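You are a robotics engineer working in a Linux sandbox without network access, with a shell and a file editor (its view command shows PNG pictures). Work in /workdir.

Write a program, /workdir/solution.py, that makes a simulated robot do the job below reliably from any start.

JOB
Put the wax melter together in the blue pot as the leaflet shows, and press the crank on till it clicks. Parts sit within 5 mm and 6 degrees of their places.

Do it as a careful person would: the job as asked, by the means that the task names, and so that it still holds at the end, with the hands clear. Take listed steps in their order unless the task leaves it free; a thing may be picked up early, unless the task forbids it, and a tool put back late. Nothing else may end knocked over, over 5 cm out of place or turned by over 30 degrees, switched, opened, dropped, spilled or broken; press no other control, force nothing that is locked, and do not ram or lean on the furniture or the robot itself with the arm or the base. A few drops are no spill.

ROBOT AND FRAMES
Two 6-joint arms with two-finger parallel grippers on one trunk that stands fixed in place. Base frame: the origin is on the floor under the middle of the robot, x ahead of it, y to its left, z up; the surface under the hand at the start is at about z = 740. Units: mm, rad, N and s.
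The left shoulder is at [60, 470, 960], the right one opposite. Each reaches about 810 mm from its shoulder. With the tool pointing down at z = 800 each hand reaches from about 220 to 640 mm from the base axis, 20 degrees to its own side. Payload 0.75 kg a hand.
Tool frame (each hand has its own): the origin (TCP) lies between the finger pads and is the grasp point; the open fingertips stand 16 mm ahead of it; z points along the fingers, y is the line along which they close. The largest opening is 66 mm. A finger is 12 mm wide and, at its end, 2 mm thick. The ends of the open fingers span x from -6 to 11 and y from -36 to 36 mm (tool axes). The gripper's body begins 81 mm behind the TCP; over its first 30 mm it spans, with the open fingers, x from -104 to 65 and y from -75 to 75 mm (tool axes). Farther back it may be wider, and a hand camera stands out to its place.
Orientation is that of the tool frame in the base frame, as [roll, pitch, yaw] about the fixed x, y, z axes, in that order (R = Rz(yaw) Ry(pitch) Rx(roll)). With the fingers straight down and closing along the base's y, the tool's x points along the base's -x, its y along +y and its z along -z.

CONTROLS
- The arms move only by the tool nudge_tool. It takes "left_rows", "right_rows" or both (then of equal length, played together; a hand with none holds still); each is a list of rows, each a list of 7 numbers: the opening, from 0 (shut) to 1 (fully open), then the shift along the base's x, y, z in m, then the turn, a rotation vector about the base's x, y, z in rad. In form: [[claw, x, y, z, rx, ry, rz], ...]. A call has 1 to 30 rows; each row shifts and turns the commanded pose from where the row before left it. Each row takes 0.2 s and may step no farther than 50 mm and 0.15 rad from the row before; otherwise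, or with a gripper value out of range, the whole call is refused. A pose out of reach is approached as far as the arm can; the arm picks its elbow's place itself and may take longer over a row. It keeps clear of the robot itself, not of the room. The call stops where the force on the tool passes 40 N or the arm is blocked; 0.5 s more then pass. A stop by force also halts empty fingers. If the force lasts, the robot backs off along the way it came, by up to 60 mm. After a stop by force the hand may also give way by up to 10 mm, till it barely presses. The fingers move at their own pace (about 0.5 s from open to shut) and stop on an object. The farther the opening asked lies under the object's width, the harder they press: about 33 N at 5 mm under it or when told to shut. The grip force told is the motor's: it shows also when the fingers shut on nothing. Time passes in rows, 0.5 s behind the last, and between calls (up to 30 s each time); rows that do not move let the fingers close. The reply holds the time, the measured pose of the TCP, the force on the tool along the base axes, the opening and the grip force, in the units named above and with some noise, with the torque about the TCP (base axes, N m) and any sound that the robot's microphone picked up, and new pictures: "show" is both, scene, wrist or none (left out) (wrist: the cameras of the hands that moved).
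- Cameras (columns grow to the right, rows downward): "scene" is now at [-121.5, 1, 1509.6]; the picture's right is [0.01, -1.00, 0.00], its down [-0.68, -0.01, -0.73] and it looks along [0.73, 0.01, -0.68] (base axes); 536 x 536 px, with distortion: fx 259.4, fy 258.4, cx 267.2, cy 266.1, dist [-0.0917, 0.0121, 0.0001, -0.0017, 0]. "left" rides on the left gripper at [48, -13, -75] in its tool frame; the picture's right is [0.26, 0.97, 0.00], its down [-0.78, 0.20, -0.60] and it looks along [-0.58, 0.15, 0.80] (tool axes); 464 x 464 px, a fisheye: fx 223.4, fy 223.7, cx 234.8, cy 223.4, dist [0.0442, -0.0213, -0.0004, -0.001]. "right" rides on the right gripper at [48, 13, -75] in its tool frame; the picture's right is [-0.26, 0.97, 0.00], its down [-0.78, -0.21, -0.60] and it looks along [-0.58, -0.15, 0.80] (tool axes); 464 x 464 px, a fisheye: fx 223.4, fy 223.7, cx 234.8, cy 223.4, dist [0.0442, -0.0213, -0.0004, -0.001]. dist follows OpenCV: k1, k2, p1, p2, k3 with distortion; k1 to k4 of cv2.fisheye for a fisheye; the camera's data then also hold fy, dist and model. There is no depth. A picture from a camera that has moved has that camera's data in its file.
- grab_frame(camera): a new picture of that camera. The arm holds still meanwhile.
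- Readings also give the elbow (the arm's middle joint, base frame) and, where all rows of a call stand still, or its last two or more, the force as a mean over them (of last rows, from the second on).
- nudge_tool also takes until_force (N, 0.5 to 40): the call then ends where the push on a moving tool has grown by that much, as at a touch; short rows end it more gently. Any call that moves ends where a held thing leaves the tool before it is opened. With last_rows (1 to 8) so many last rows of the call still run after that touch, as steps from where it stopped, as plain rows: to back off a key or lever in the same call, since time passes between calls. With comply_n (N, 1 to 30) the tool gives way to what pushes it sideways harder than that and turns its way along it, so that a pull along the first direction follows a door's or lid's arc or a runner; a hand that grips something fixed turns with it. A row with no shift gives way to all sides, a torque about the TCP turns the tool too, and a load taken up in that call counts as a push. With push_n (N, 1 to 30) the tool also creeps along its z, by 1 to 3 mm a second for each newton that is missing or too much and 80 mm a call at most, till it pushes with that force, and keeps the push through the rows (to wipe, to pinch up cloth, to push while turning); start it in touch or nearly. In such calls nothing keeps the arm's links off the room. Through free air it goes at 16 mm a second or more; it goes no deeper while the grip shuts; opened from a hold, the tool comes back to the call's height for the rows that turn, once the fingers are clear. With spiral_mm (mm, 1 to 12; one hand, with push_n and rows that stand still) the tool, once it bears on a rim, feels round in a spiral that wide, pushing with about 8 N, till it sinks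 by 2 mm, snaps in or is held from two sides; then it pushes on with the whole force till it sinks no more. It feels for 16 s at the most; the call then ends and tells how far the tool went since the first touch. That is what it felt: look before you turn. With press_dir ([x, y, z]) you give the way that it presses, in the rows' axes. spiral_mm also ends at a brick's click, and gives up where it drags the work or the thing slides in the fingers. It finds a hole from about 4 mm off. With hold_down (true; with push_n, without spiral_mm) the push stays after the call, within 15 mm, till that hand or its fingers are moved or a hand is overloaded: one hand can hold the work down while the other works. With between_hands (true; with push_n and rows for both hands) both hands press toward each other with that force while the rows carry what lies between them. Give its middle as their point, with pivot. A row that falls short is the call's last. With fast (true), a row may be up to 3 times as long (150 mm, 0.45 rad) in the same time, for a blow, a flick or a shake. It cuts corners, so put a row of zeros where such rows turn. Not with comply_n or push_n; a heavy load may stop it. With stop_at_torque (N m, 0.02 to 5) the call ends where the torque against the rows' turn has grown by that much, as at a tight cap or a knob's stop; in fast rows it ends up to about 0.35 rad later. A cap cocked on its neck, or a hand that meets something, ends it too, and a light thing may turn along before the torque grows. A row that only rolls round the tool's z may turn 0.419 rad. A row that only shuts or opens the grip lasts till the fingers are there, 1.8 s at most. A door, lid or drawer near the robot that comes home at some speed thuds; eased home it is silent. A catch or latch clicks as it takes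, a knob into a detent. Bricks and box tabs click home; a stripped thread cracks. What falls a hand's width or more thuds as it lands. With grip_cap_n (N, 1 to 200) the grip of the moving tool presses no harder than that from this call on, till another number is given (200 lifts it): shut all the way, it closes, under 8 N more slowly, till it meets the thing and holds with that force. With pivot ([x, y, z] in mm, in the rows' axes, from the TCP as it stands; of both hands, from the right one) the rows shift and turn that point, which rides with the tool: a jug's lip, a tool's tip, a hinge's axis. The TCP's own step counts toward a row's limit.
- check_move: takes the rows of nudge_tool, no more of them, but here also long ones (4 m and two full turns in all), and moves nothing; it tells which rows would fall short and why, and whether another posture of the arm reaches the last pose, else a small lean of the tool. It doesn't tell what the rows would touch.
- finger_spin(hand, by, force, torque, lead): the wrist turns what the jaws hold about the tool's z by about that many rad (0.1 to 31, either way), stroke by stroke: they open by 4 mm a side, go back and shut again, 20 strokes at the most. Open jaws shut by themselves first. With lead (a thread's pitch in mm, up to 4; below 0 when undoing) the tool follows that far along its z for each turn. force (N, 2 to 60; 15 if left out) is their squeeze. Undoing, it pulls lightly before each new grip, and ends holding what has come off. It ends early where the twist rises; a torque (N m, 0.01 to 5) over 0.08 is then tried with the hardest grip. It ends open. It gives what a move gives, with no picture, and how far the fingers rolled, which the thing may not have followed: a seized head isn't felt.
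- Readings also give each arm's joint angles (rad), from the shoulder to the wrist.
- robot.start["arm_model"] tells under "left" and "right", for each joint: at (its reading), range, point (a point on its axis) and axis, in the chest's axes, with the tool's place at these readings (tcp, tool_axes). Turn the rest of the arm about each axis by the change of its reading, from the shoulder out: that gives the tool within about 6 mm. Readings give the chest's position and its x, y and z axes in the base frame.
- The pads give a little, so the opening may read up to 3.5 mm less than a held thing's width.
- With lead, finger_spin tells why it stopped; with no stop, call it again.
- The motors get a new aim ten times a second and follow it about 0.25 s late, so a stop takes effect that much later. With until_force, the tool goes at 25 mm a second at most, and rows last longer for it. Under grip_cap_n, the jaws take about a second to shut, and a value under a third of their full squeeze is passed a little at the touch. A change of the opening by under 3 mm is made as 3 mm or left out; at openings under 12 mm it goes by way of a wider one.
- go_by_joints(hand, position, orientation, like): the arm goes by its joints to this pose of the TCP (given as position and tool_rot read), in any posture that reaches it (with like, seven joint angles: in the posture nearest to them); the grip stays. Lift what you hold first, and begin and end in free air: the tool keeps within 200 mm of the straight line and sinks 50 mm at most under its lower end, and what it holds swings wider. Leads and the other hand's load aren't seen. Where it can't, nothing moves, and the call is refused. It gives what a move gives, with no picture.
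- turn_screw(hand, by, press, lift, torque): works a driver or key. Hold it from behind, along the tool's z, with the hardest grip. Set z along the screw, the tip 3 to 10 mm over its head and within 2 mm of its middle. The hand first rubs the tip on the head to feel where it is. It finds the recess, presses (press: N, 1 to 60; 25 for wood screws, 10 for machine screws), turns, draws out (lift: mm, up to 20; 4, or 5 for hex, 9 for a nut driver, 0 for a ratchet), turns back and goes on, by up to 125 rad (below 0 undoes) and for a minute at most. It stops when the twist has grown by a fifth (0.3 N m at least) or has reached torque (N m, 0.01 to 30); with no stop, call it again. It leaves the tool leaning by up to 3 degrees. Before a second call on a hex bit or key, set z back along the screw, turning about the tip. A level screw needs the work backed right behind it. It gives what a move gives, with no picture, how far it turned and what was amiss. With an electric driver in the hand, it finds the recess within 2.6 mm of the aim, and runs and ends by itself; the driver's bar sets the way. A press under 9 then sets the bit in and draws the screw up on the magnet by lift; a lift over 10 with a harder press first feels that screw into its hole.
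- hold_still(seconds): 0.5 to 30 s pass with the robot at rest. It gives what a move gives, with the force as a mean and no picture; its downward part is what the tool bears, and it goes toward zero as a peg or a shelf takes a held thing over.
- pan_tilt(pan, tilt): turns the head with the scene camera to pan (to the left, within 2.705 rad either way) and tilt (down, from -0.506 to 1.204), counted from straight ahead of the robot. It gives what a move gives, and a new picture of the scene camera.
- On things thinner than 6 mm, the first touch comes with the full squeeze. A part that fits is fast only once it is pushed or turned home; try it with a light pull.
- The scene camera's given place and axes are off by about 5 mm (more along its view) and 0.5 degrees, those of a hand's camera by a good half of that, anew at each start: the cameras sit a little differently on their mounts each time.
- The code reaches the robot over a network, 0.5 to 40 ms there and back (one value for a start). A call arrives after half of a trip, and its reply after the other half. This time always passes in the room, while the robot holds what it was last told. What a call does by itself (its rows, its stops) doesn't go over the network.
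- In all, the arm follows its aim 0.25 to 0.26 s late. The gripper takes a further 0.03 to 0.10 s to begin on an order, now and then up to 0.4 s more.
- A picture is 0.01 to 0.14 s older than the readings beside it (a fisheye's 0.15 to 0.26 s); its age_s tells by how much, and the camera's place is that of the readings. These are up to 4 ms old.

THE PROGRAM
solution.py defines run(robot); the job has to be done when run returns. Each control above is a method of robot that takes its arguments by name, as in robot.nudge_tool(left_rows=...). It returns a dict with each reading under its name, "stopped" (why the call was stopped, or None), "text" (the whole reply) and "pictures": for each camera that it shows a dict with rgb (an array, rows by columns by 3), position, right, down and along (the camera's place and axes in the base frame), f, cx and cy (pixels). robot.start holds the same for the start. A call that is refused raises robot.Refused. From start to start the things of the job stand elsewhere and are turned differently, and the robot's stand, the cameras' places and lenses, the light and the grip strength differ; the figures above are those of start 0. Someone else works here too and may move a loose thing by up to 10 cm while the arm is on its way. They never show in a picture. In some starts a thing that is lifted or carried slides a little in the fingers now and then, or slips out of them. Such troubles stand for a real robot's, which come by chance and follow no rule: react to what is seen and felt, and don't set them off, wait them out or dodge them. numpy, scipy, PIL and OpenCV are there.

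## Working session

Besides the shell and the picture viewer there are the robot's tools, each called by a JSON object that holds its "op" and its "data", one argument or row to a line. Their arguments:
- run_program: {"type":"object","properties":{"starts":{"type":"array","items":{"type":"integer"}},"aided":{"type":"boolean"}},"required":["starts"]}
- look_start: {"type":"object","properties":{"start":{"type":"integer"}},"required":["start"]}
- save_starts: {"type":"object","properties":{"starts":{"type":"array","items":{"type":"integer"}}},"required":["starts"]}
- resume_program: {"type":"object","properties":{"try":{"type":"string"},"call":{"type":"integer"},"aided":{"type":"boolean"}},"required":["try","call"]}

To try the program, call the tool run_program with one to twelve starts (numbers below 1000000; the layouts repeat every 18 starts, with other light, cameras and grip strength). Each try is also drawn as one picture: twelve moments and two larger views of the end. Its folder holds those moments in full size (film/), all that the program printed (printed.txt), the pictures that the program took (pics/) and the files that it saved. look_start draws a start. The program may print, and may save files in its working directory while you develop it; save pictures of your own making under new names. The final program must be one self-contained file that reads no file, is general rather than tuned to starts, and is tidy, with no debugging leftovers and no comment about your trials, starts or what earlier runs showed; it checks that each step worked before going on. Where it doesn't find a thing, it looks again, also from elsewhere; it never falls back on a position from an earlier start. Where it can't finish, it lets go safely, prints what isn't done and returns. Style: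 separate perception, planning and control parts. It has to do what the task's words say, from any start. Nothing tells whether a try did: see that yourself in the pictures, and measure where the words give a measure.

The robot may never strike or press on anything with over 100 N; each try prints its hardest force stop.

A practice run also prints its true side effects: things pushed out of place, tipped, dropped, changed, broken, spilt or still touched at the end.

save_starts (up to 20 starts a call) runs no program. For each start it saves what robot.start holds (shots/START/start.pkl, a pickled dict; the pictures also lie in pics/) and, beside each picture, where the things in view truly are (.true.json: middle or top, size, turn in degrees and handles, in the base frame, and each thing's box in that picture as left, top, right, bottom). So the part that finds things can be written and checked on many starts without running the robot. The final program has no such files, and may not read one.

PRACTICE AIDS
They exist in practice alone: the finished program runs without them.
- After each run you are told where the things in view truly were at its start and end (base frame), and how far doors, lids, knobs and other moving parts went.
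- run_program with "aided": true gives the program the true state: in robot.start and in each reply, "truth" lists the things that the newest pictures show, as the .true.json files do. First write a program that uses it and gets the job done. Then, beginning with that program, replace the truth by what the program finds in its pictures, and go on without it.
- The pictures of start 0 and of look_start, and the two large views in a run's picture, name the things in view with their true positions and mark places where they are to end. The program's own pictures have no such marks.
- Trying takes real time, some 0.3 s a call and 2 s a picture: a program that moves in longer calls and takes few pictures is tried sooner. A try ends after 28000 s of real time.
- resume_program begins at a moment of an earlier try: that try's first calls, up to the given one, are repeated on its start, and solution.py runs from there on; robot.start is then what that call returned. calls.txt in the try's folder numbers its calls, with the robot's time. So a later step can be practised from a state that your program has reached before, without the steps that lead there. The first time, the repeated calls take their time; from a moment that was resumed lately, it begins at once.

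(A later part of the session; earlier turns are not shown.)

```bash
cd /workdir && cat src/a_geometry.py src/b_solids.py src/c_shapes.py
```

```text
"""Put the wax melter together in the blue pot.

The file has five parts: geometry, the shapes of the things, perception,
control and planning.  Lengths are in mm, angles in rad, and a pose is a 4 x 4
matrix in the base frame unless something else is said.
"""
import collections
import contextlib
import functools
import itertools
import math

import cv2
import numpy as np
from scipy.spatial import ConvexHull, cKDTree
from scipy.spatial.transform import Rotation

# =============================================================================
# Geometry
# =============================================================================

DEG = math.pi / 180
TABLE_Z = 740.0
TRAY_Z = TABLE_Z + 4.0
SIDE = {"left": 1.0, "right": -1.0}
SHOULDER = {hand: np.array([60.0, 470.0 * s, 960.0]) for hand, s in SIDE.items()}
ELBOW_OFFSET, UPPER_ARM, FOREARM, HAND_LENGTH = 59.5, 300.0, 300.0, 199.75
MIDDLE_POSTURE = np.array([0.5, 0.3, 1.4, 0.0, 1.4, 0.0])
FULL_OPENING = 66.0


def shift(x=0.0, y=0.0, z=0.0):
    return np.array([[1, 0, 0, x], [0, 1, 0, y], [0, 0, 1, z], [0, 0, 0, 1.0]])


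def turn_x(angle):
    c, s = math.cos(angle), math.sin(angle)
    return np.array([[1, 0, 0, 0], [0, c, -s, 0], [0, s, c, 0], [0, 0, 0, 1.0]])


def turn_y(angle):
    c, s = math.cos(angle), math.sin(angle)
    return np.array([[c, 0, s, 0], [0, 1, 0, 0], [-s, 0, c, 0], [0, 0, 0, 1.0]])


def turn_z(angle):
    c, s = math.cos(angle), math.sin(angle)
    return np.array([[c, -s, 0, 0], [s, c, 0, 0], [0, 0, 1, 0], [0, 0, 0, 1.0]])


def pose_of(position, axes):
    pose = np.eye(4)
    pose[:3, :3], pose[:3, 3] = axes, position
    return pose


def motion(six):
    """The pose for a shift and a rotation vector."""
    return pose_of(six[:3], cv2.Rodrigues(np.array(six[3:], float))[0])


def inverse(pose):
    return pose_of(-pose[:3, 3] @ pose[:3, :3], pose[:3, :3].T)


def apply(pose, points):
    return np.asarray(points, float) @ pose[:3, :3].T + pose[:3, 3]


def difference(start, end):
    """The shift and rotation vector, in base axes, from one pose to another."""
    turn = Rotation.from_matrix(end[:3, :3] @ start[:3, :3].T).as_rotvec()
    return np.concatenate([end[:3, 3] - start[:3, 3], turn])


def displaced(pose, six):
    """The pose shifted, and turned about its own origin, in base axes."""
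    return pose_of(pose[:3, 3] + six[:3], motion(six)[:3, :3] @ pose[:3, :3])


def spun(pose, angle):
    return displaced(pose, np.array([0, 0, 0, 0, 0, angle]))


def raised(pose, height):
    return shift(z=height) @ pose


def at_height(pose, z):
    return raised(pose, z - pose[2, 3])


def length(vectors):
    return np.linalg.norm(vectors, axis=-1)


def unit(vectors):
    return vectors / (length(vectors)[..., None] + 1e-12)


def wrapped(angle, period=2 * math.pi):
    return (angle + period / 2) % period - period / 2


def bearing(vector):
    return math.atan2(vector[1], vector[0])


def yaw_of(pose):
    return bearing(pose[:2, 0])


def tilt_of(pose):
    return math.acos(np.clip(pose[2, 2], -1, 1))


def is_lying(pose):
    return tilt_of(pose) > 0.5


def is_level(pose):
    return abs(pose[2, 2]) < 0.5


def upright(pose):
    return shift(*pose[:3, 3]) @ turn_z(yaw_of(pose))


def tool_pose(position, heading, lean=0.0):
    """Fingers down, the camera looking along heading, the tips leant that way."""
    return shift(*position) @ turn_z(heading) @ turn_y(math.pi - lean)


def outward(hand, point):
    """The bearing of a point from a shoulder."""
    return bearing(np.asarray(point[:2]) - SHOULDER[hand][:2])


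def forward_kinematics(hand, q):
    s = -SIDE[hand]
    return (shift(*SHOULDER[hand]) @ turn_z(s * q[0]) @ turn_y(q[1])
            @ shift(ELBOW_OFFSET, 0, UPPER_ARM) @ turn_y(q[2]) @ shift(z=FOREARM)
            @ turn_z(s * q[3]) @ turn_y(q[4]) @ turn_z(s * q[5]) @ shift(z=HAND_LENGTH))


def inverse_kinematics(hand, pose):
    """Joint angles with the elbow up and the wrist bent down; None out of reach."""
    wrist = pose[:3, 3] - HAND_LENGTH * pose[:3, 2] - SHOULDER[hand]
    upper, kink = math.hypot(ELBOW_OFFSET, UPPER_ARM), math.atan2(ELBOW_OFFSET, UPPER_ARM)
    cosine = (wrist @ wrist - upper ** 2 - FOREARM ** 2) / (2 * upper * FOREARM)
    if abs(cosine) > 1.002:
        return None
    bend, waist = math.acos(np.clip(cosine, -1, 1)), bearing(wrist)
    shoulder = (math.atan2(length(wrist[:2]), wrist[2]) - kink
                - math.atan2(FOREARM * math.sin(bend), upper + FOREARM * math.cos(bend)))
    m = (turn_z(waist) @ turn_y(shoulder + bend + kink)).T @ pose
    s = -SIDE[hand]
    return np.array([s * waist, shoulder, bend + kink, s * math.atan2(m[1, 2], m[0, 2]),
                     math.acos(np.clip(m[2, 2], -1, 1)), s * math.atan2(m[2, 1], -m[2, 0])])


# =============================================================================
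# Shapes
# =============================================================================

EDGE_SPACING = 3.0


def line_samples(start, end, spacing=EDGE_SPACING):
    """Rows of (point, tangent) along a straight edge."""
    start, end = np.asarray(start, float), np.asarray(end, float)
    count = int(length(end - start) / spacing)
    share = (np.arange(count) + 0.5) / max(count, 1)
    return np.hstack([start + share[:, None] * (end - start),
                      np.tile(unit(end - start), (count, 1))])


def arc_samples(radius, z, centre=(0.0, 0.0), start=0.0, sweep=2 * math.pi):
    """Rows of (point, tangent) along a level arc."""
    count = int(np.clip(2 * math.pi * radius / EDGE_SPACING, 16, 90) * sweep / (2 * math.pi))
    angle = start + sweep * (np.arange(count) + 0.5) / count
    c, s = np.cos(angle), np.sin(angle)
    return np.column_stack([centre[0] + radius * c, centre[1] + radius * s,
                            np.full(count, z), -s, c, np.zeros(count)])


class Turned:
    """A solid of revolution, given by its outline of (radius, height) corners.

    The corners that soft names are rounded off and show no edge.
    """

    def __init__(self, outline, place=np.eye(4), soft=()):
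        self.outline = np.array(outline, float)
        self.place = place
        self.circles = [arc_samples(r, z) for k, (r, z) in enumerate(self.outline) if r > 0 and k not in soft]

    def edges(self, eye):
        """Its circles, and the flanks that are seen from eye."""
        eye = apply(inverse(self.place), eye)
        curves = list(self.circles)
        for (r0, z0), (r1, z1) in zip(self.outline, self.outline[1:]):
            if z1 - z0 < EDGE_SPACING:
                continue
            cosine = (r0 + (r1 - r0) * (eye[2] - z0) / (z1 - z0)) / (length(eye[:2]) + 1e-9)
            for sign in (-1, 1) if abs(cosine) < 1 else ():
                angle = bearing(eye) + sign * math.acos(cosine)
                c, s = math.cos(angle), math.sin(angle)
                curves.append(line_samples((r0 * c, r0 * s, z0), (r1 * c, r1 * s, z1), 2.0))
        return [np.hstack([apply(self.place, c[:, :3]), c[:, 3:] @ self.place[:3, :3].T])
                for c in curves]

    def cuts(self, eye, points):
        """Which of the sight lines from eye to the points pass through it."""
        local = inverse(self.place)
        eye = apply(local, eye)
        ray = (apply(local, points) - eye)[:, None, :]
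        (r0, z0), (r1, z1) = self.outline[:-1].T, self.outline[1:].T
        rise = np.where(abs(z1 - z0) < 1e-3, 1e-3, z1 - z0)
        slope = (r1 - r0) / rise
        radius, growth = r0 + slope * (eye[2] - z0), slope * ray[..., 2]
        a = (ray[..., :2] ** 2).sum(-1) - growth ** 2
        b = ray[..., :2] @ eye[:2] - radius * growth
        square = b * b - a * (eye[:2] @ eye[:2] - radius ** 2)
        hit = np.zeros(square.shape, bool)
        for sign in (-1, 1):
            t = (-b + sign * np.sqrt(np.maximum(square, 0))) / (a + 1e-12)
            share = (eye[2] + t * ray[..., 2] - z0) / rise
            hit |= (square > 0) & (t > 0) & (t < 1) & (share >= 0) & (share <= 1)
        return hit.any(axis=1)


class Convex:
    """A convex solid, given by its corners and the pairs of them that are edges."""

    def __init__(self, corners, pairs):
        self.corners = np.array(corners, float)
        self.faces = ConvexHull(self.corners).equations
        self.lines = [line_samples(self.corners[i], self.corners[j]) for i, j in pairs]

    def edges(self, eye):
        return self.lines

    def cuts(self, eye, points):
        outside = self.faces[:, :3] @ eye + self.faces[:, 3]
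        rate = (points - eye) @ self.faces[:, :3].T + 1e-12
        t = -outside / rate
        enter = np.where(rate < 0, t, 0).max(axis=1).clip(0, None)
        leave = np.where(rate > 0, t, 1).min(axis=1).clip(None, 1)
        return enter < leave

    def distances(self, points):
        """Roughly how far outside of it the points lie."""
        return (points @ self.faces[:, :3].T + self.faces[:, 3]).max(axis=1)


class Rim:
    """The level outline of a rounded rectangle, which hides nothing."""

    def __init__(self, half_x, half_y, radius, z):
        self.curves = []
        for k, (sx, sy) in enumerate([(1, 1), (-1, 1), (-1, -1), (1, -1)]):
            x, y = sx * (half_x - radius), sy * (half_y - radius)
            self.curves.append(arc_samples(radius, z, (x, y), k * math.pi / 2, math.pi / 2))
            side = ((x, sy * half_y, z), (-x, sy * half_y, z)) if sx == sy else \
                   ((sx * half_x, y, z), (sx * half_x, -y, z))
            self.curves.append(line_samples(*side, 2 * EDGE_SPACING))

    def edges(self, eye):
        return self.curves

    def cuts(self, eye, points):
        return np.zeros(len(points), bool)


def prism(polygon, bottom, top, sides=None):
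    """An upright prism; sides names those of its sides that have edges."""
    n = len(polygon)
    corners = [(x, y, z) for z in (bottom, top) for x, y in polygon]
    sides = range(n) if sides is None else sides
    pairs = [(i + k, (i + 1) % n + k) for i in sides for k in (0, n)]
    return Convex(corners, pairs + [(i, i + n) for i in sides if (i - 1) % n in sides])


def box(xs, ys, zs, sides=None):
    return prism([(xs[0], ys[0]), (xs[1], ys[0]), (xs[1], ys[1]), (xs[0], ys[1])], *zs, sides)


def rod(start, end, radius):
    along = np.subtract(end, start)
    place = shift(*start) @ turn_z(bearing(along)) @ turn_y(math.pi / 2)
    return Turned([(radius, 0), (radius, length(along))], place, soft=(0, 1))


# Each shape stands on z = 0 about its own axis.  Once assembled, x of every
# part points to the pot's post, and the thermometer's needle along y.
POT_RADIUS, POT_HEIGHT, POST_X = 75.0, 85.0, 88.0
PORT_Y, BOSS_Y, KNOB_X = 34.0, -39.0, -54.0
BLOCK_HEIGHT, LID_TOP, DIAL_Z = 32.0, 11.4, 71.0
BLOCK_HOLES = {"stirrer": (0, 30, 5), "thermometer": (0, -61, 4.5)}
TRAY_HALF = (149.3, 124.7)
STALKED = ("stirrer", "thermometer")
BULKY = ("pot", "wax pot", "lid")

SHAPES = {
    "tray": [Rim(*TRAY_HALF, 25.5, 12.4)],
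    "block": [box((-27.5, 27.5), (-85, 85), (0, BLOCK_HEIGHT), ()), Rim(27.6, 85.2, 5.5, BLOCK_HEIGHT)],
    "pot": [Turned([(0, 0), (74.9, 0), (POT_RADIUS, POT_HEIGHT), (73.4, POT_HEIGHT), (72, 5), (0, 5)]),
            Turned([(3.9, 73.7), (3.9, 130), (2.1, 135), (0, 135)], shift(POST_X), soft=(1,)),
            box((75, 96.4), (-8.5, 8.5), (60, 73.7), (0, 1, 2))]
           + [rod((-19, s * 105.2, 69), (19, s * 105.2, 69), 3.6) for s in (-1, 1)]
           + [rod((x, s * 77, 69), (x, s * 98, 69), 3.6) for s in (-1, 1) for x in (-24.2, 24.2)],
    "trivet": [Turned([(69, 0), (69, 14.9), (65.9, 14.9), (65.9, 0)]),
               box((-4.8, 4.8), (-64, 64), (0, 13.6), (1, 3))],
    "wax pot": [Turned([(0, 0), (59.7, 0), (60, 58.6), (70.8, 58.6), (70.8, 59.6), (60, 59.6),
                        (60, 95), (58.3, 95), (57.1, 3), (0, 3)], soft=(2, 3)),
                Turned([(12.7, 3), (12.9, 29.1), (9.8, 29.1), (4.1, 24)])],
    "stirrer": [Turned([(0, 0), (3.9, 0), (3.9, 139), (2.9, 142), (0, 142)], soft=(2,)),
                box((-1.2, 1.2), (4, 47), (30, 45), (1, 2, 3)),
                box((-1.2, 1.2), (-47, -4), (30, 45), (0, 1, 3))],
    "lid": [Turned([(0, 0), (54, 0), (54, 9.4), (64, 9.4), (64, 11.4), (0, 11.4)], soft=(1, 2)),
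            Turned([(9.9, 11.4), (9.9, 45.3), (4.6, 45.3), (4.6, 11.4)]),
            Turned([(16.2, 11.4), (16.2, 11.41)], shift(y=PORT_Y), soft=(0,)),
            Turned([(6.9, 11.4), (6.9, 23.4), (4.8, 23.4), (2.5, 20.5)], shift(y=BOSS_Y), soft=(3,)),
            prism([(63, -14.2), (96, -14.2), (102, -8.2), (102, 8.2), (96, 14.2), (63, 14.2)], 9.4, 11.4, range(5)),
            Turned([(6, 11.4), (6, 11.41)], shift(POST_X), soft=(0,))],
    "strainer": [Turned([(0, 0), (12, 0), (15.8, 4), (15.8, 20), (20, 20), (20, 32), (15, 32),
                         (12.9, 29.8), (12.9, 2), (0, 2)])],
    "stopper": [Turned([(0, 0), (9.7, 0), (11.7, 9.7), (17, 9.7), (17, 12.4), (6.9, 12.4), (6.9, 22), (0, 22)])],
    "thermometer": [Turned([(0, 0), (1.8, 0), (1.8, 59), (15, 59), (15, 69.1), (14, DIAL_Z), (0, DIAL_Z)])],
    "crank": [Turned([(7.6, 9.4), (8.6, 29.6), (6.1, 36), (0, 36)], shift(KNOB_X), soft=(1,)),
              box((-61.6, -9), (-6.6, 6.6), (1, 9.4), (0, 2, 3)),
              Turned([(0, 10), (4, 10), (5.1, 0), (9.8, 0), (9.8, 18.8), (7.9, 21.2), (0, 21.2)])],
}


def ring(radius, z):
    return arc_samples(1.0, z)[::2, :3] * (radius, radius, 1)


# Points that show a known colour.  The first set of each shape and its first
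# solid are round about the place where it is sought.
PAINT = {
    "pot": [("blue", ring(66, 75))],
    "wax pot": [("grey", ring(50, 94))],
    "stirrer": [("grey", np.array([(-4, 0, z) for z in range(10, 140, 16)] + [(-2, y, 37) for y in (-40, -20, 20, 40)]))],
    "lid": [("grey", ring(56, 11.5)), ("grey", ring(9, 11.5) + (POST_X, 0, 0))],
    "strainer": [("brass", ring(17, 31))],
    "stopper": [("red", ring(12, 11))],
    "thermometer": [("white", ring(9, DIAL_Z)), ("grey", ring(10, 59))],
    "crank": [("red", ring(4, 23) + (KNOB_X, 0, 0)), ("grey", ring(5, 12))],
}

# The turn after which a shape's edges look the same again; 0 for round ones.
SYMMETRY = {"pot": 2 * math.pi, "trivet": math.pi, "wax pot": 0, "stirrer": math.pi, "lid": 2 * math.pi,
            "strainer": 0, "stopper": 0, "thermometer": 0, "crank": 2 * math.pi}


def toppled(name, degrees):
    """A round part tipped over so far, with its middle above the origin."""
    radii, heights = SHAPES[name][0].outline.T
    pose = turn_y(degrees * DEG) @ shift(z=-heights.max() / 2)
    return raised(pose, -apply(pose, np.column_stack([radii, 0 * radii, heights]))[:, 2].min())


# How each part may rest on a tray or on what lies there; first as it is laid out.
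POSTURES = {
    "trivet": [shift()], "wax pot": [shift()], "lid": [shift()],
    "stirrer": [shift(z=5), shift(z=BLOCK_HEIGHT)] + [raised(toppled("stirrer", 90), z) for z in (0, LID_TOP)],
    "thermometer": [shift(z=4.5), toppled("thermometer", 180), toppled("thermometer", 90)],
    "strainer": [shift(), toppled("strainer", 78), toppled("strainer", 180)],
    "stopper": [shift(), toppled("stopper", 44), toppled("stopper", 136)],
    "crank": [shift(-KNOB_X)] + [shift(z=9) @ turn_x(s * 88 * DEG) @ shift(-KNOB_X, 0, -23) for s in (-1, 1)],
}

# One finger in the tool's frame, with the tip of its pad at y = 0.
FINGER_BLADE = np.array([(9.5, 0, 16), (-0.2, 0, 16), (9.5, 2.8, 16), (-0.2, 2.8, 16),
                         (-24, 6.6, -50), (20.6, 25.8, -39), (20.6, 5.4, -39), (-24, 25, -50)])
FINGER_ROOT = np.array([(x, y, z) for y in (6, 25.5) for x, z in
                        ((20.5, -39), (29, -48), (29.5, -54), (21, -72), (-18, -72), (-23, -50))])
FINGER = [Convex(FINGER_BLADE, []), Convex(FINGER_ROOT, [])]
PAD = np.array([4.7, 0.0, 11.0])
FINGERTIP = np.array([4.7, 0.0, 16.0])

# The rest of the hand: its body, the camera, the bracket opposite and the wrist.
HAND = [box((-35, 35), (-72, 72), (-125, -74)), box((30, 66), (-30, 30), (-110, -62)),
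        box((-104, -30), (-30, 30), (-150, -81)), box((-40, 40), (-40, 40), (-230, -125))]
HAND_CORNERS = np.vstack([solid.corners for solid in HAND]
                         + [(FINGER_BLADE + (0, FULL_OPENING / 2, 0)) * (1, s, 1) for s in (-1, 1)])
```

```bash
cd /workdir && cat src/d_vision.py
```

```text
# =============================================================================
# Perception
# =============================================================================


class Unknown:
    """Numbers that a fit may change, each expected within its spread of zero."""

    def __init__(self, spread):
        self.spread = np.array(spread, float)
        self.value = np.zeros(len(self.spread))


def loose(mm, degrees):
    """An unknown shift and turn, with one spread for all axes or one for each."""
    return Unknown(np.concatenate([np.broadcast_to(mm, 3), np.broadcast_to(degrees, 3) * DEG]))


class ArmErrors:
    """How an arm's tool and camera truly lie, given what its motors read."""

    def __init__(self, hand):
        self.hand = hand
        self.joints = Unknown(np.array([1.2, 0.5, 1, 3, 2, 2.5]) * DEG)
        self.gains = Unknown(np.full(6, 0.35 * DEG))
        self.flange = loose(1.5, 0.15)
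        self.mount = loose(2.5, 0.3)

    def unknowns(self):
        return [self.joints, self.gains, self.flange, self.mount]

    def offsets(self, q):
        return self.joints.value + self.gains.value * (q - MIDDLE_POSTURE)

    def tool(self, q):
        """The tool's true pose at these readings."""
        return forward_kinematics(self.hand, q + self.offsets(q)) @ motion(self.flange.value)

    def angles(self, pose):
        """The readings at which the tool truly has this pose; None out of reach."""
        q = inverse_kinematics(self.hand, pose @ inverse(motion(self.flange.value)))
        return None if q is None else q - self.offsets(q)

    def jacobian(self, q, point):
        """How a point of the tool frame shifts, and the tool turns, with each joint."""
        poses = [self.tool(q + step) @ shift(*point) for step in [0, *np.eye(6) * 1e-5]]
        return np.array([difference(poses[0], pose) for pose in poses[1:]]).T / 1e-5


class Thing:
    """A shape with a pose: in the base frame, or in the tool frame of its holder."""

    def __init__(self, name, pose, solids=None):
        self.name = name
        self.solids = solids or SHAPES[name]
        self.points = np.vstack([c for s in self.solids for c in s.edges(np.array([999.0, 0, 0]))])[:, :3]
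        self.middle = (self.points.min(axis=0) + self.points.max(axis=0)) / 2
        self.radius = length(self.points - self.middle).max() + 3
        self.put(pose)

    def put(self, pose, play=None, holder=None, pivot=None):
        """Take it to lie at pose, give or take play, which turns about pivot."""
        self.holder = holder
        self.play = play or loose((8, 8, 0.2), (0.1, 0.1, 10))
        self.anchor = shift(*(pose[:3, 3] if pivot is None else pivot))
        self.rest = inverse(self.anchor) @ pose

    @property
    def pose(self):
        return self.anchor @ motion(self.play.value) @ self.rest

    @property
    def position(self):
        return self.pose[:3, 3]


def sample(image, pixels):
    pixels = pixels.astype(np.float32)
    return cv2.remap(image, pixels[..., 0], pixels[..., 1], cv2.INTER_LINEAR,
                     borderMode=cv2.BORDER_REPLICATE)


class View:
    """One picture, with the means to tell where a point shows in it."""

    def __init__(self, picture, errors=None, tool=None, opening=0.0):
        self.lens = picture
        self.errors = errors
        self.hand = errors.hand if errors else None
        self.image = cv2.GaussianBlur((picture["rgb"].astype(np.float32) / 255) ** 0.7, (0, 0), 0.6)
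        axes = np.column_stack([picture["right"], picture["down"], picture["along"]])
        self.mount = pose_of(picture["position"], Rotation.from_matrix(axes).as_matrix())
        self.fingers = []
        if errors:
            self.q = inverse_kinematics(self.hand, tool)
            self.mount = inverse(tool) @ self.mount
            self.wobble = loose(0.4, 0.15)
            self.fingers = [finger_thing(self.hand, side, opening) for side in (-1, 1)]
        else:
            self.wobble = loose(6.0, 0.6)

    @property
    def tool(self):
        return self.errors.tool(self.q) @ motion(self.wobble.value)

    def camera(self, holder=None):
        """The camera's pose in the base frame, or in its tool's if holder is given."""
        if not self.errors:
            return self.mount @ motion(self.wobble.value)
        mount = self.mount @ motion(self.errors.mount.value)
        return mount if holder else self.tool @ mount

    def seen_pose(self, thing):
        return inverse(self.camera(thing.holder)) @ thing.pose

    def pixels(self, points):
        """Where points, given in the camera's frame, show in the picture."""
        x, y, z = np.moveaxis(points, -1, 0)
        k = self.lens["dist"]
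        if self.lens["model"] == "fisheye":
            r = np.hypot(x, y) + 1e-9
            angle = np.minimum(np.arctan2(r, z), 1.5)
            a2 = angle * angle
            gain = angle * (1 + a2 * (k[0] + a2 * (k[1] + a2 * (k[2] + a2 * k[3])))) / r
            u, v = x * gain, y * gain
        else:
            x, y = x / np.maximum(z, 1), y / np.maximum(z, 1)
            r2 = x * x + y * y
            gain = 1 + r2 * (k[0] + r2 * (k[1] + r2 * k[4]))
            u = x * gain + 2 * k[2] * x * y + k[3] * (r2 + 2 * x * x)
            v = y * gain + k[2] * (r2 + 2 * y * y) + 2 * k[3] * x * y
        return np.stack([self.lens["f"] * u + self.lens["cx"],
                         self.lens["fy"] * v + self.lens["cy"]], axis=-1)

    def in_frame(self, pixels, margin=5):
        rows, columns = self.image.shape[:2]
        u, v = np.moveaxis(pixels, -1, 0)
        inside = (u > margin) & (v > margin) & (u < columns - margin) & (v < rows - margin)
        if self.lens["model"] == "fisheye":
            inside &= np.hypot(u - self.lens["cx"], v - self.lens["cy"]) < 1.05 * self.lens["f"]
            inside &= v < 0.86 * rows
        return inside

    def project(self, points, holder=None):
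        return self.pixels(apply(inverse(self.camera(holder)), points))

    def colours(self, pixels):
        return sample(self.image, pixels)

    def grain(self):
        """The doubled direction of each edge as a vector, short where the edge is faint."""
        smooth = cv2.GaussianBlur(self.image, (0, 0), 0.9)
        dx, dy = (cv2.Sobel(smooth, -1, *order) / 8 for order in ((1, 0), (0, 1)))
        xx, yy, xy = ((a * b).sum(axis=2) for a, b in ((dx, dx), (dy, dy), (dx, dy)))
        return np.dstack([xx - yy, 2 * xy]) / (xx + yy + 0.02 ** 2)[..., None]

    def hidden(self, points, things):
        """Which points, given in the camera's frame, lie behind things or fingers."""
        rays = unit(points)
        ends = points - 1.2 * rays
        hidden = np.zeros(len(points), bool)
        for thing in self.fingers + [t for t in things if t.holder in (None, self.hand)]:
            pose = self.seen_pose(thing)
            near = ~hidden & (length(np.cross(rays, apply(pose, thing.middle))) < thing.radius)
            if near.any():
                back = inverse(pose)
                local = apply(back, ends[near])
                hidden[near] = np.any([s.cuts(back[:3, 3], local) for s in thing.solids], axis=0)
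        return hidden


def finger_thing(hand, side, opening):
    blade = Convex(FINGER_BLADE * (1, side, 1), [(0, 1), (1, 4), (2, 5)])
    thing = Thing("finger", np.eye(4), [blade, Convex(FINGER_ROOT * (1, side, 1), [])])
    thing.radius = 120.0
    thing.put(shift(y=side * opening / 2), holder=hand)
    return thing


def coolness(colours):
    """Above zero for blue and teal, below for wood."""
    return (colours[..., 2] - colours[..., 0]) / (colours[..., 2] + colours[..., 0] + 0.1)


class Outline:
    """The edges of one thing that one view should show, and where it does show them."""

    STEP = 0.5

    def __init__(self, view, thing, others):
        self.view, self.thing = view, thing
        pose = view.seen_pose(thing)
        curves = [c for solid in thing.solids for c in solid.edges(inverse(pose)[:3, 3])]
        rows = np.vstack(curves)
        curve = np.repeat(np.arange(len(curves)), [len(c) for c in curves])
        points = apply(pose, rows[:, :3])
        pixels = view.pixels(points)
        along = view.pixels(apply(pose, rows[:, :3] + 0.1 * rows[:, 3:])) - pixels
        keep = view.in_frame(pixels)
        if thing not in view.fingers:
            keep[keep] = ~view.hidden(points[keep], {thing, *others})
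        self.points, self.pixels, self.curve = rows[keep, :3], pixels[keep], curve[keep]
        self.along = unit(along[keep])
        self.across = self.along[:, ::-1] * (-1, 1)
        self.weight = np.minimum(length(along[keep]) * 10 * EDGE_SPACING / 3, 1)

    def __len__(self):
        return len(self.points)

    def profiles(self, reach):
        """Offsets across the edges, and the colours found there."""
        offsets = np.arange(-reach - 1.5, reach + 1.51, self.STEP)
        line = self.pixels[:, None] + offsets[:, None] * self.across[:, None]
        colours = sum(self.view.colours(line + s * self.along[:, None]) for s in (-1, 0, 1)) / 3
        return offsets[2:-2], colours

    def match(self, reach, by_tint=False):
        """Seek each edge within reach pixels; by_tint seeks a step from teal to wood."""
        offsets, colours = self.profiles(reach)
        if by_tint:
            cool = np.clip(coolness(colours), -0.03, 0.15)
            slope = cool[:, :-4] - cool[:, 4:]
        else:
            slope = length(colours[:, 3:-1] - colours[:, 1:-3])
        peak = (slope[:, 1:-1] >= slope[:, :-2]) & (slope[:, 1:-1] > slope[:, 2:])
        nearness = np.exp(-0.5 * (offsets[1:-1] / (0.6 * reach)) ** 2)
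        best = 1 + (peak * slope[:, 1:-1] * nearness).argmax(axis=1)
        rows = np.arange(len(self))
        before, top, after = (slope[rows, best + k] for k in (-1, 0, 1))
        fraction = 0.5 * (before - after) / np.minimum(before - 2 * top + after, -1e-9)
        offset = offsets[best] + self.STEP * np.clip(fraction, -0.5, 0.5)
        self.found = self.pixels + offset[:, None] * self.across
        self.contrast = peak[rows, best - 1] * np.clip((top - 0.008) / 0.025, 0, 1)
        self.trust = self.weight * self.contrast * np.where(self.crowded(), 0.2, 1)

    def crowded(self):
        """Which edges run so near to another one that the two blur together."""
        i, j = cKDTree(self.pixels).query_pairs(5.0, output_type="ndarray").T
        gap = abs(((self.pixels[i] - self.pixels[j]) * self.across[i]).sum(axis=1))
        parallel = abs((self.across[i] * self.across[j]).sum(axis=1)) > 0.9
        close = parallel & (self.curve[i] != self.curve[j]) & (gap > 0.6) & (gap < 3.0)
        return np.isin(np.arange(len(self)), np.concatenate([i[close], j[close]]))

    def misses(self, pose=None):
        """How many pixels each edge of the shape lies from the one that was found."""
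        pose = self.view.seen_pose(self.thing) if pose is None else pose
        return ((self.view.pixels(apply(pose, self.points)) - self.found) * self.across).sum(axis=1)

    def unknowns(self):
        errors = self.view.errors
        if self.thing.holder:
            return [self.thing.play, errors.mount]
        return [self.thing.play, self.view.wobble] + (errors.unknowns() if errors else [])


def outlines_of(views, things, others):
    every = (Outline(view, thing, others) for view in views for thing in things
             if thing.holder in (None, view.hand))
    return [outline for outline in every if len(outline) > 3]


def adjust(outlines, unknowns, tolerance):
    """One robust Gauss-Newton step that lays the outlines on their matches."""
    ends = np.cumsum([len(u.value) for u in unknowns])
    columns = {u: np.arange(end - len(u.value), end) for u, end in zip(unknowns, ends)}
    spread = np.concatenate([u.spread for u in unknowns])
    now = np.concatenate([u.value for u in unknowns]) / spread
    blocks = []
    for outline in outlines:
        free = [u for u in outline.unknowns() if u in columns]
        miss, slopes = outline.misses(), []
        for unknown in free:
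            for k, size in enumerate(unknown.spread):
                unknown.value[k] += 1e-3 * size
                slopes.append((outline.misses() - miss) / 1e-3)
                unknown.value[k] -= 1e-3 * size
        if free:
            index = np.concatenate([columns[u] for u in free])
            blocks.append((index, np.array(slopes).T, miss, outline.trust))
    step = np.zeros(len(now))
    for _ in range(4):
        matrix, vector = np.eye(len(now)), now.copy()
        for index, slopes, miss, trust in blocks:
            left = (miss + slopes @ step[index]) / tolerance
            weighted = slopes.T * (trust / (1 + left ** 2) ** 1.5 / tolerance ** 2)
            matrix[np.ix_(index, index)] += weighted @ slopes
            vector[index] += weighted @ miss
        step = -np.linalg.solve(matrix, vector)
    for unknown, index in columns.items():
        unknown.value += step[index] * unknown.spread


def fit(views, things, unknowns, others=(), reaches=(6, 4, 3, 2, 2), by_tint=False, fingers=False):
    """Change the unknowns till the things' edges lie on those in the views."""
    for reach in reaches:
        outlines = outlines_of(views, things, [*things, *others])
        if fingers:
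            outlines += [o for view in views for o in outlines_of([view], view.fingers, [])]
        for outline in outlines:
            outline.match(reach, by_tint)
        adjust(outlines, unknowns, max(0.35 * reach, 0.7))


def agreement(views, thing, others=()):
    """The share of a thing's edges that the views show where they should be."""
    good, total = 0.0, 6.0 * len(views)
    for outline in outlines_of(views, [thing], others):
        outline.match(4)
        good += (outline.weight * outline.contrast * np.exp(-0.5 * (outline.misses() / 1.2) ** 2)).sum()
        total += outline.weight.sum()
    return good / total
```

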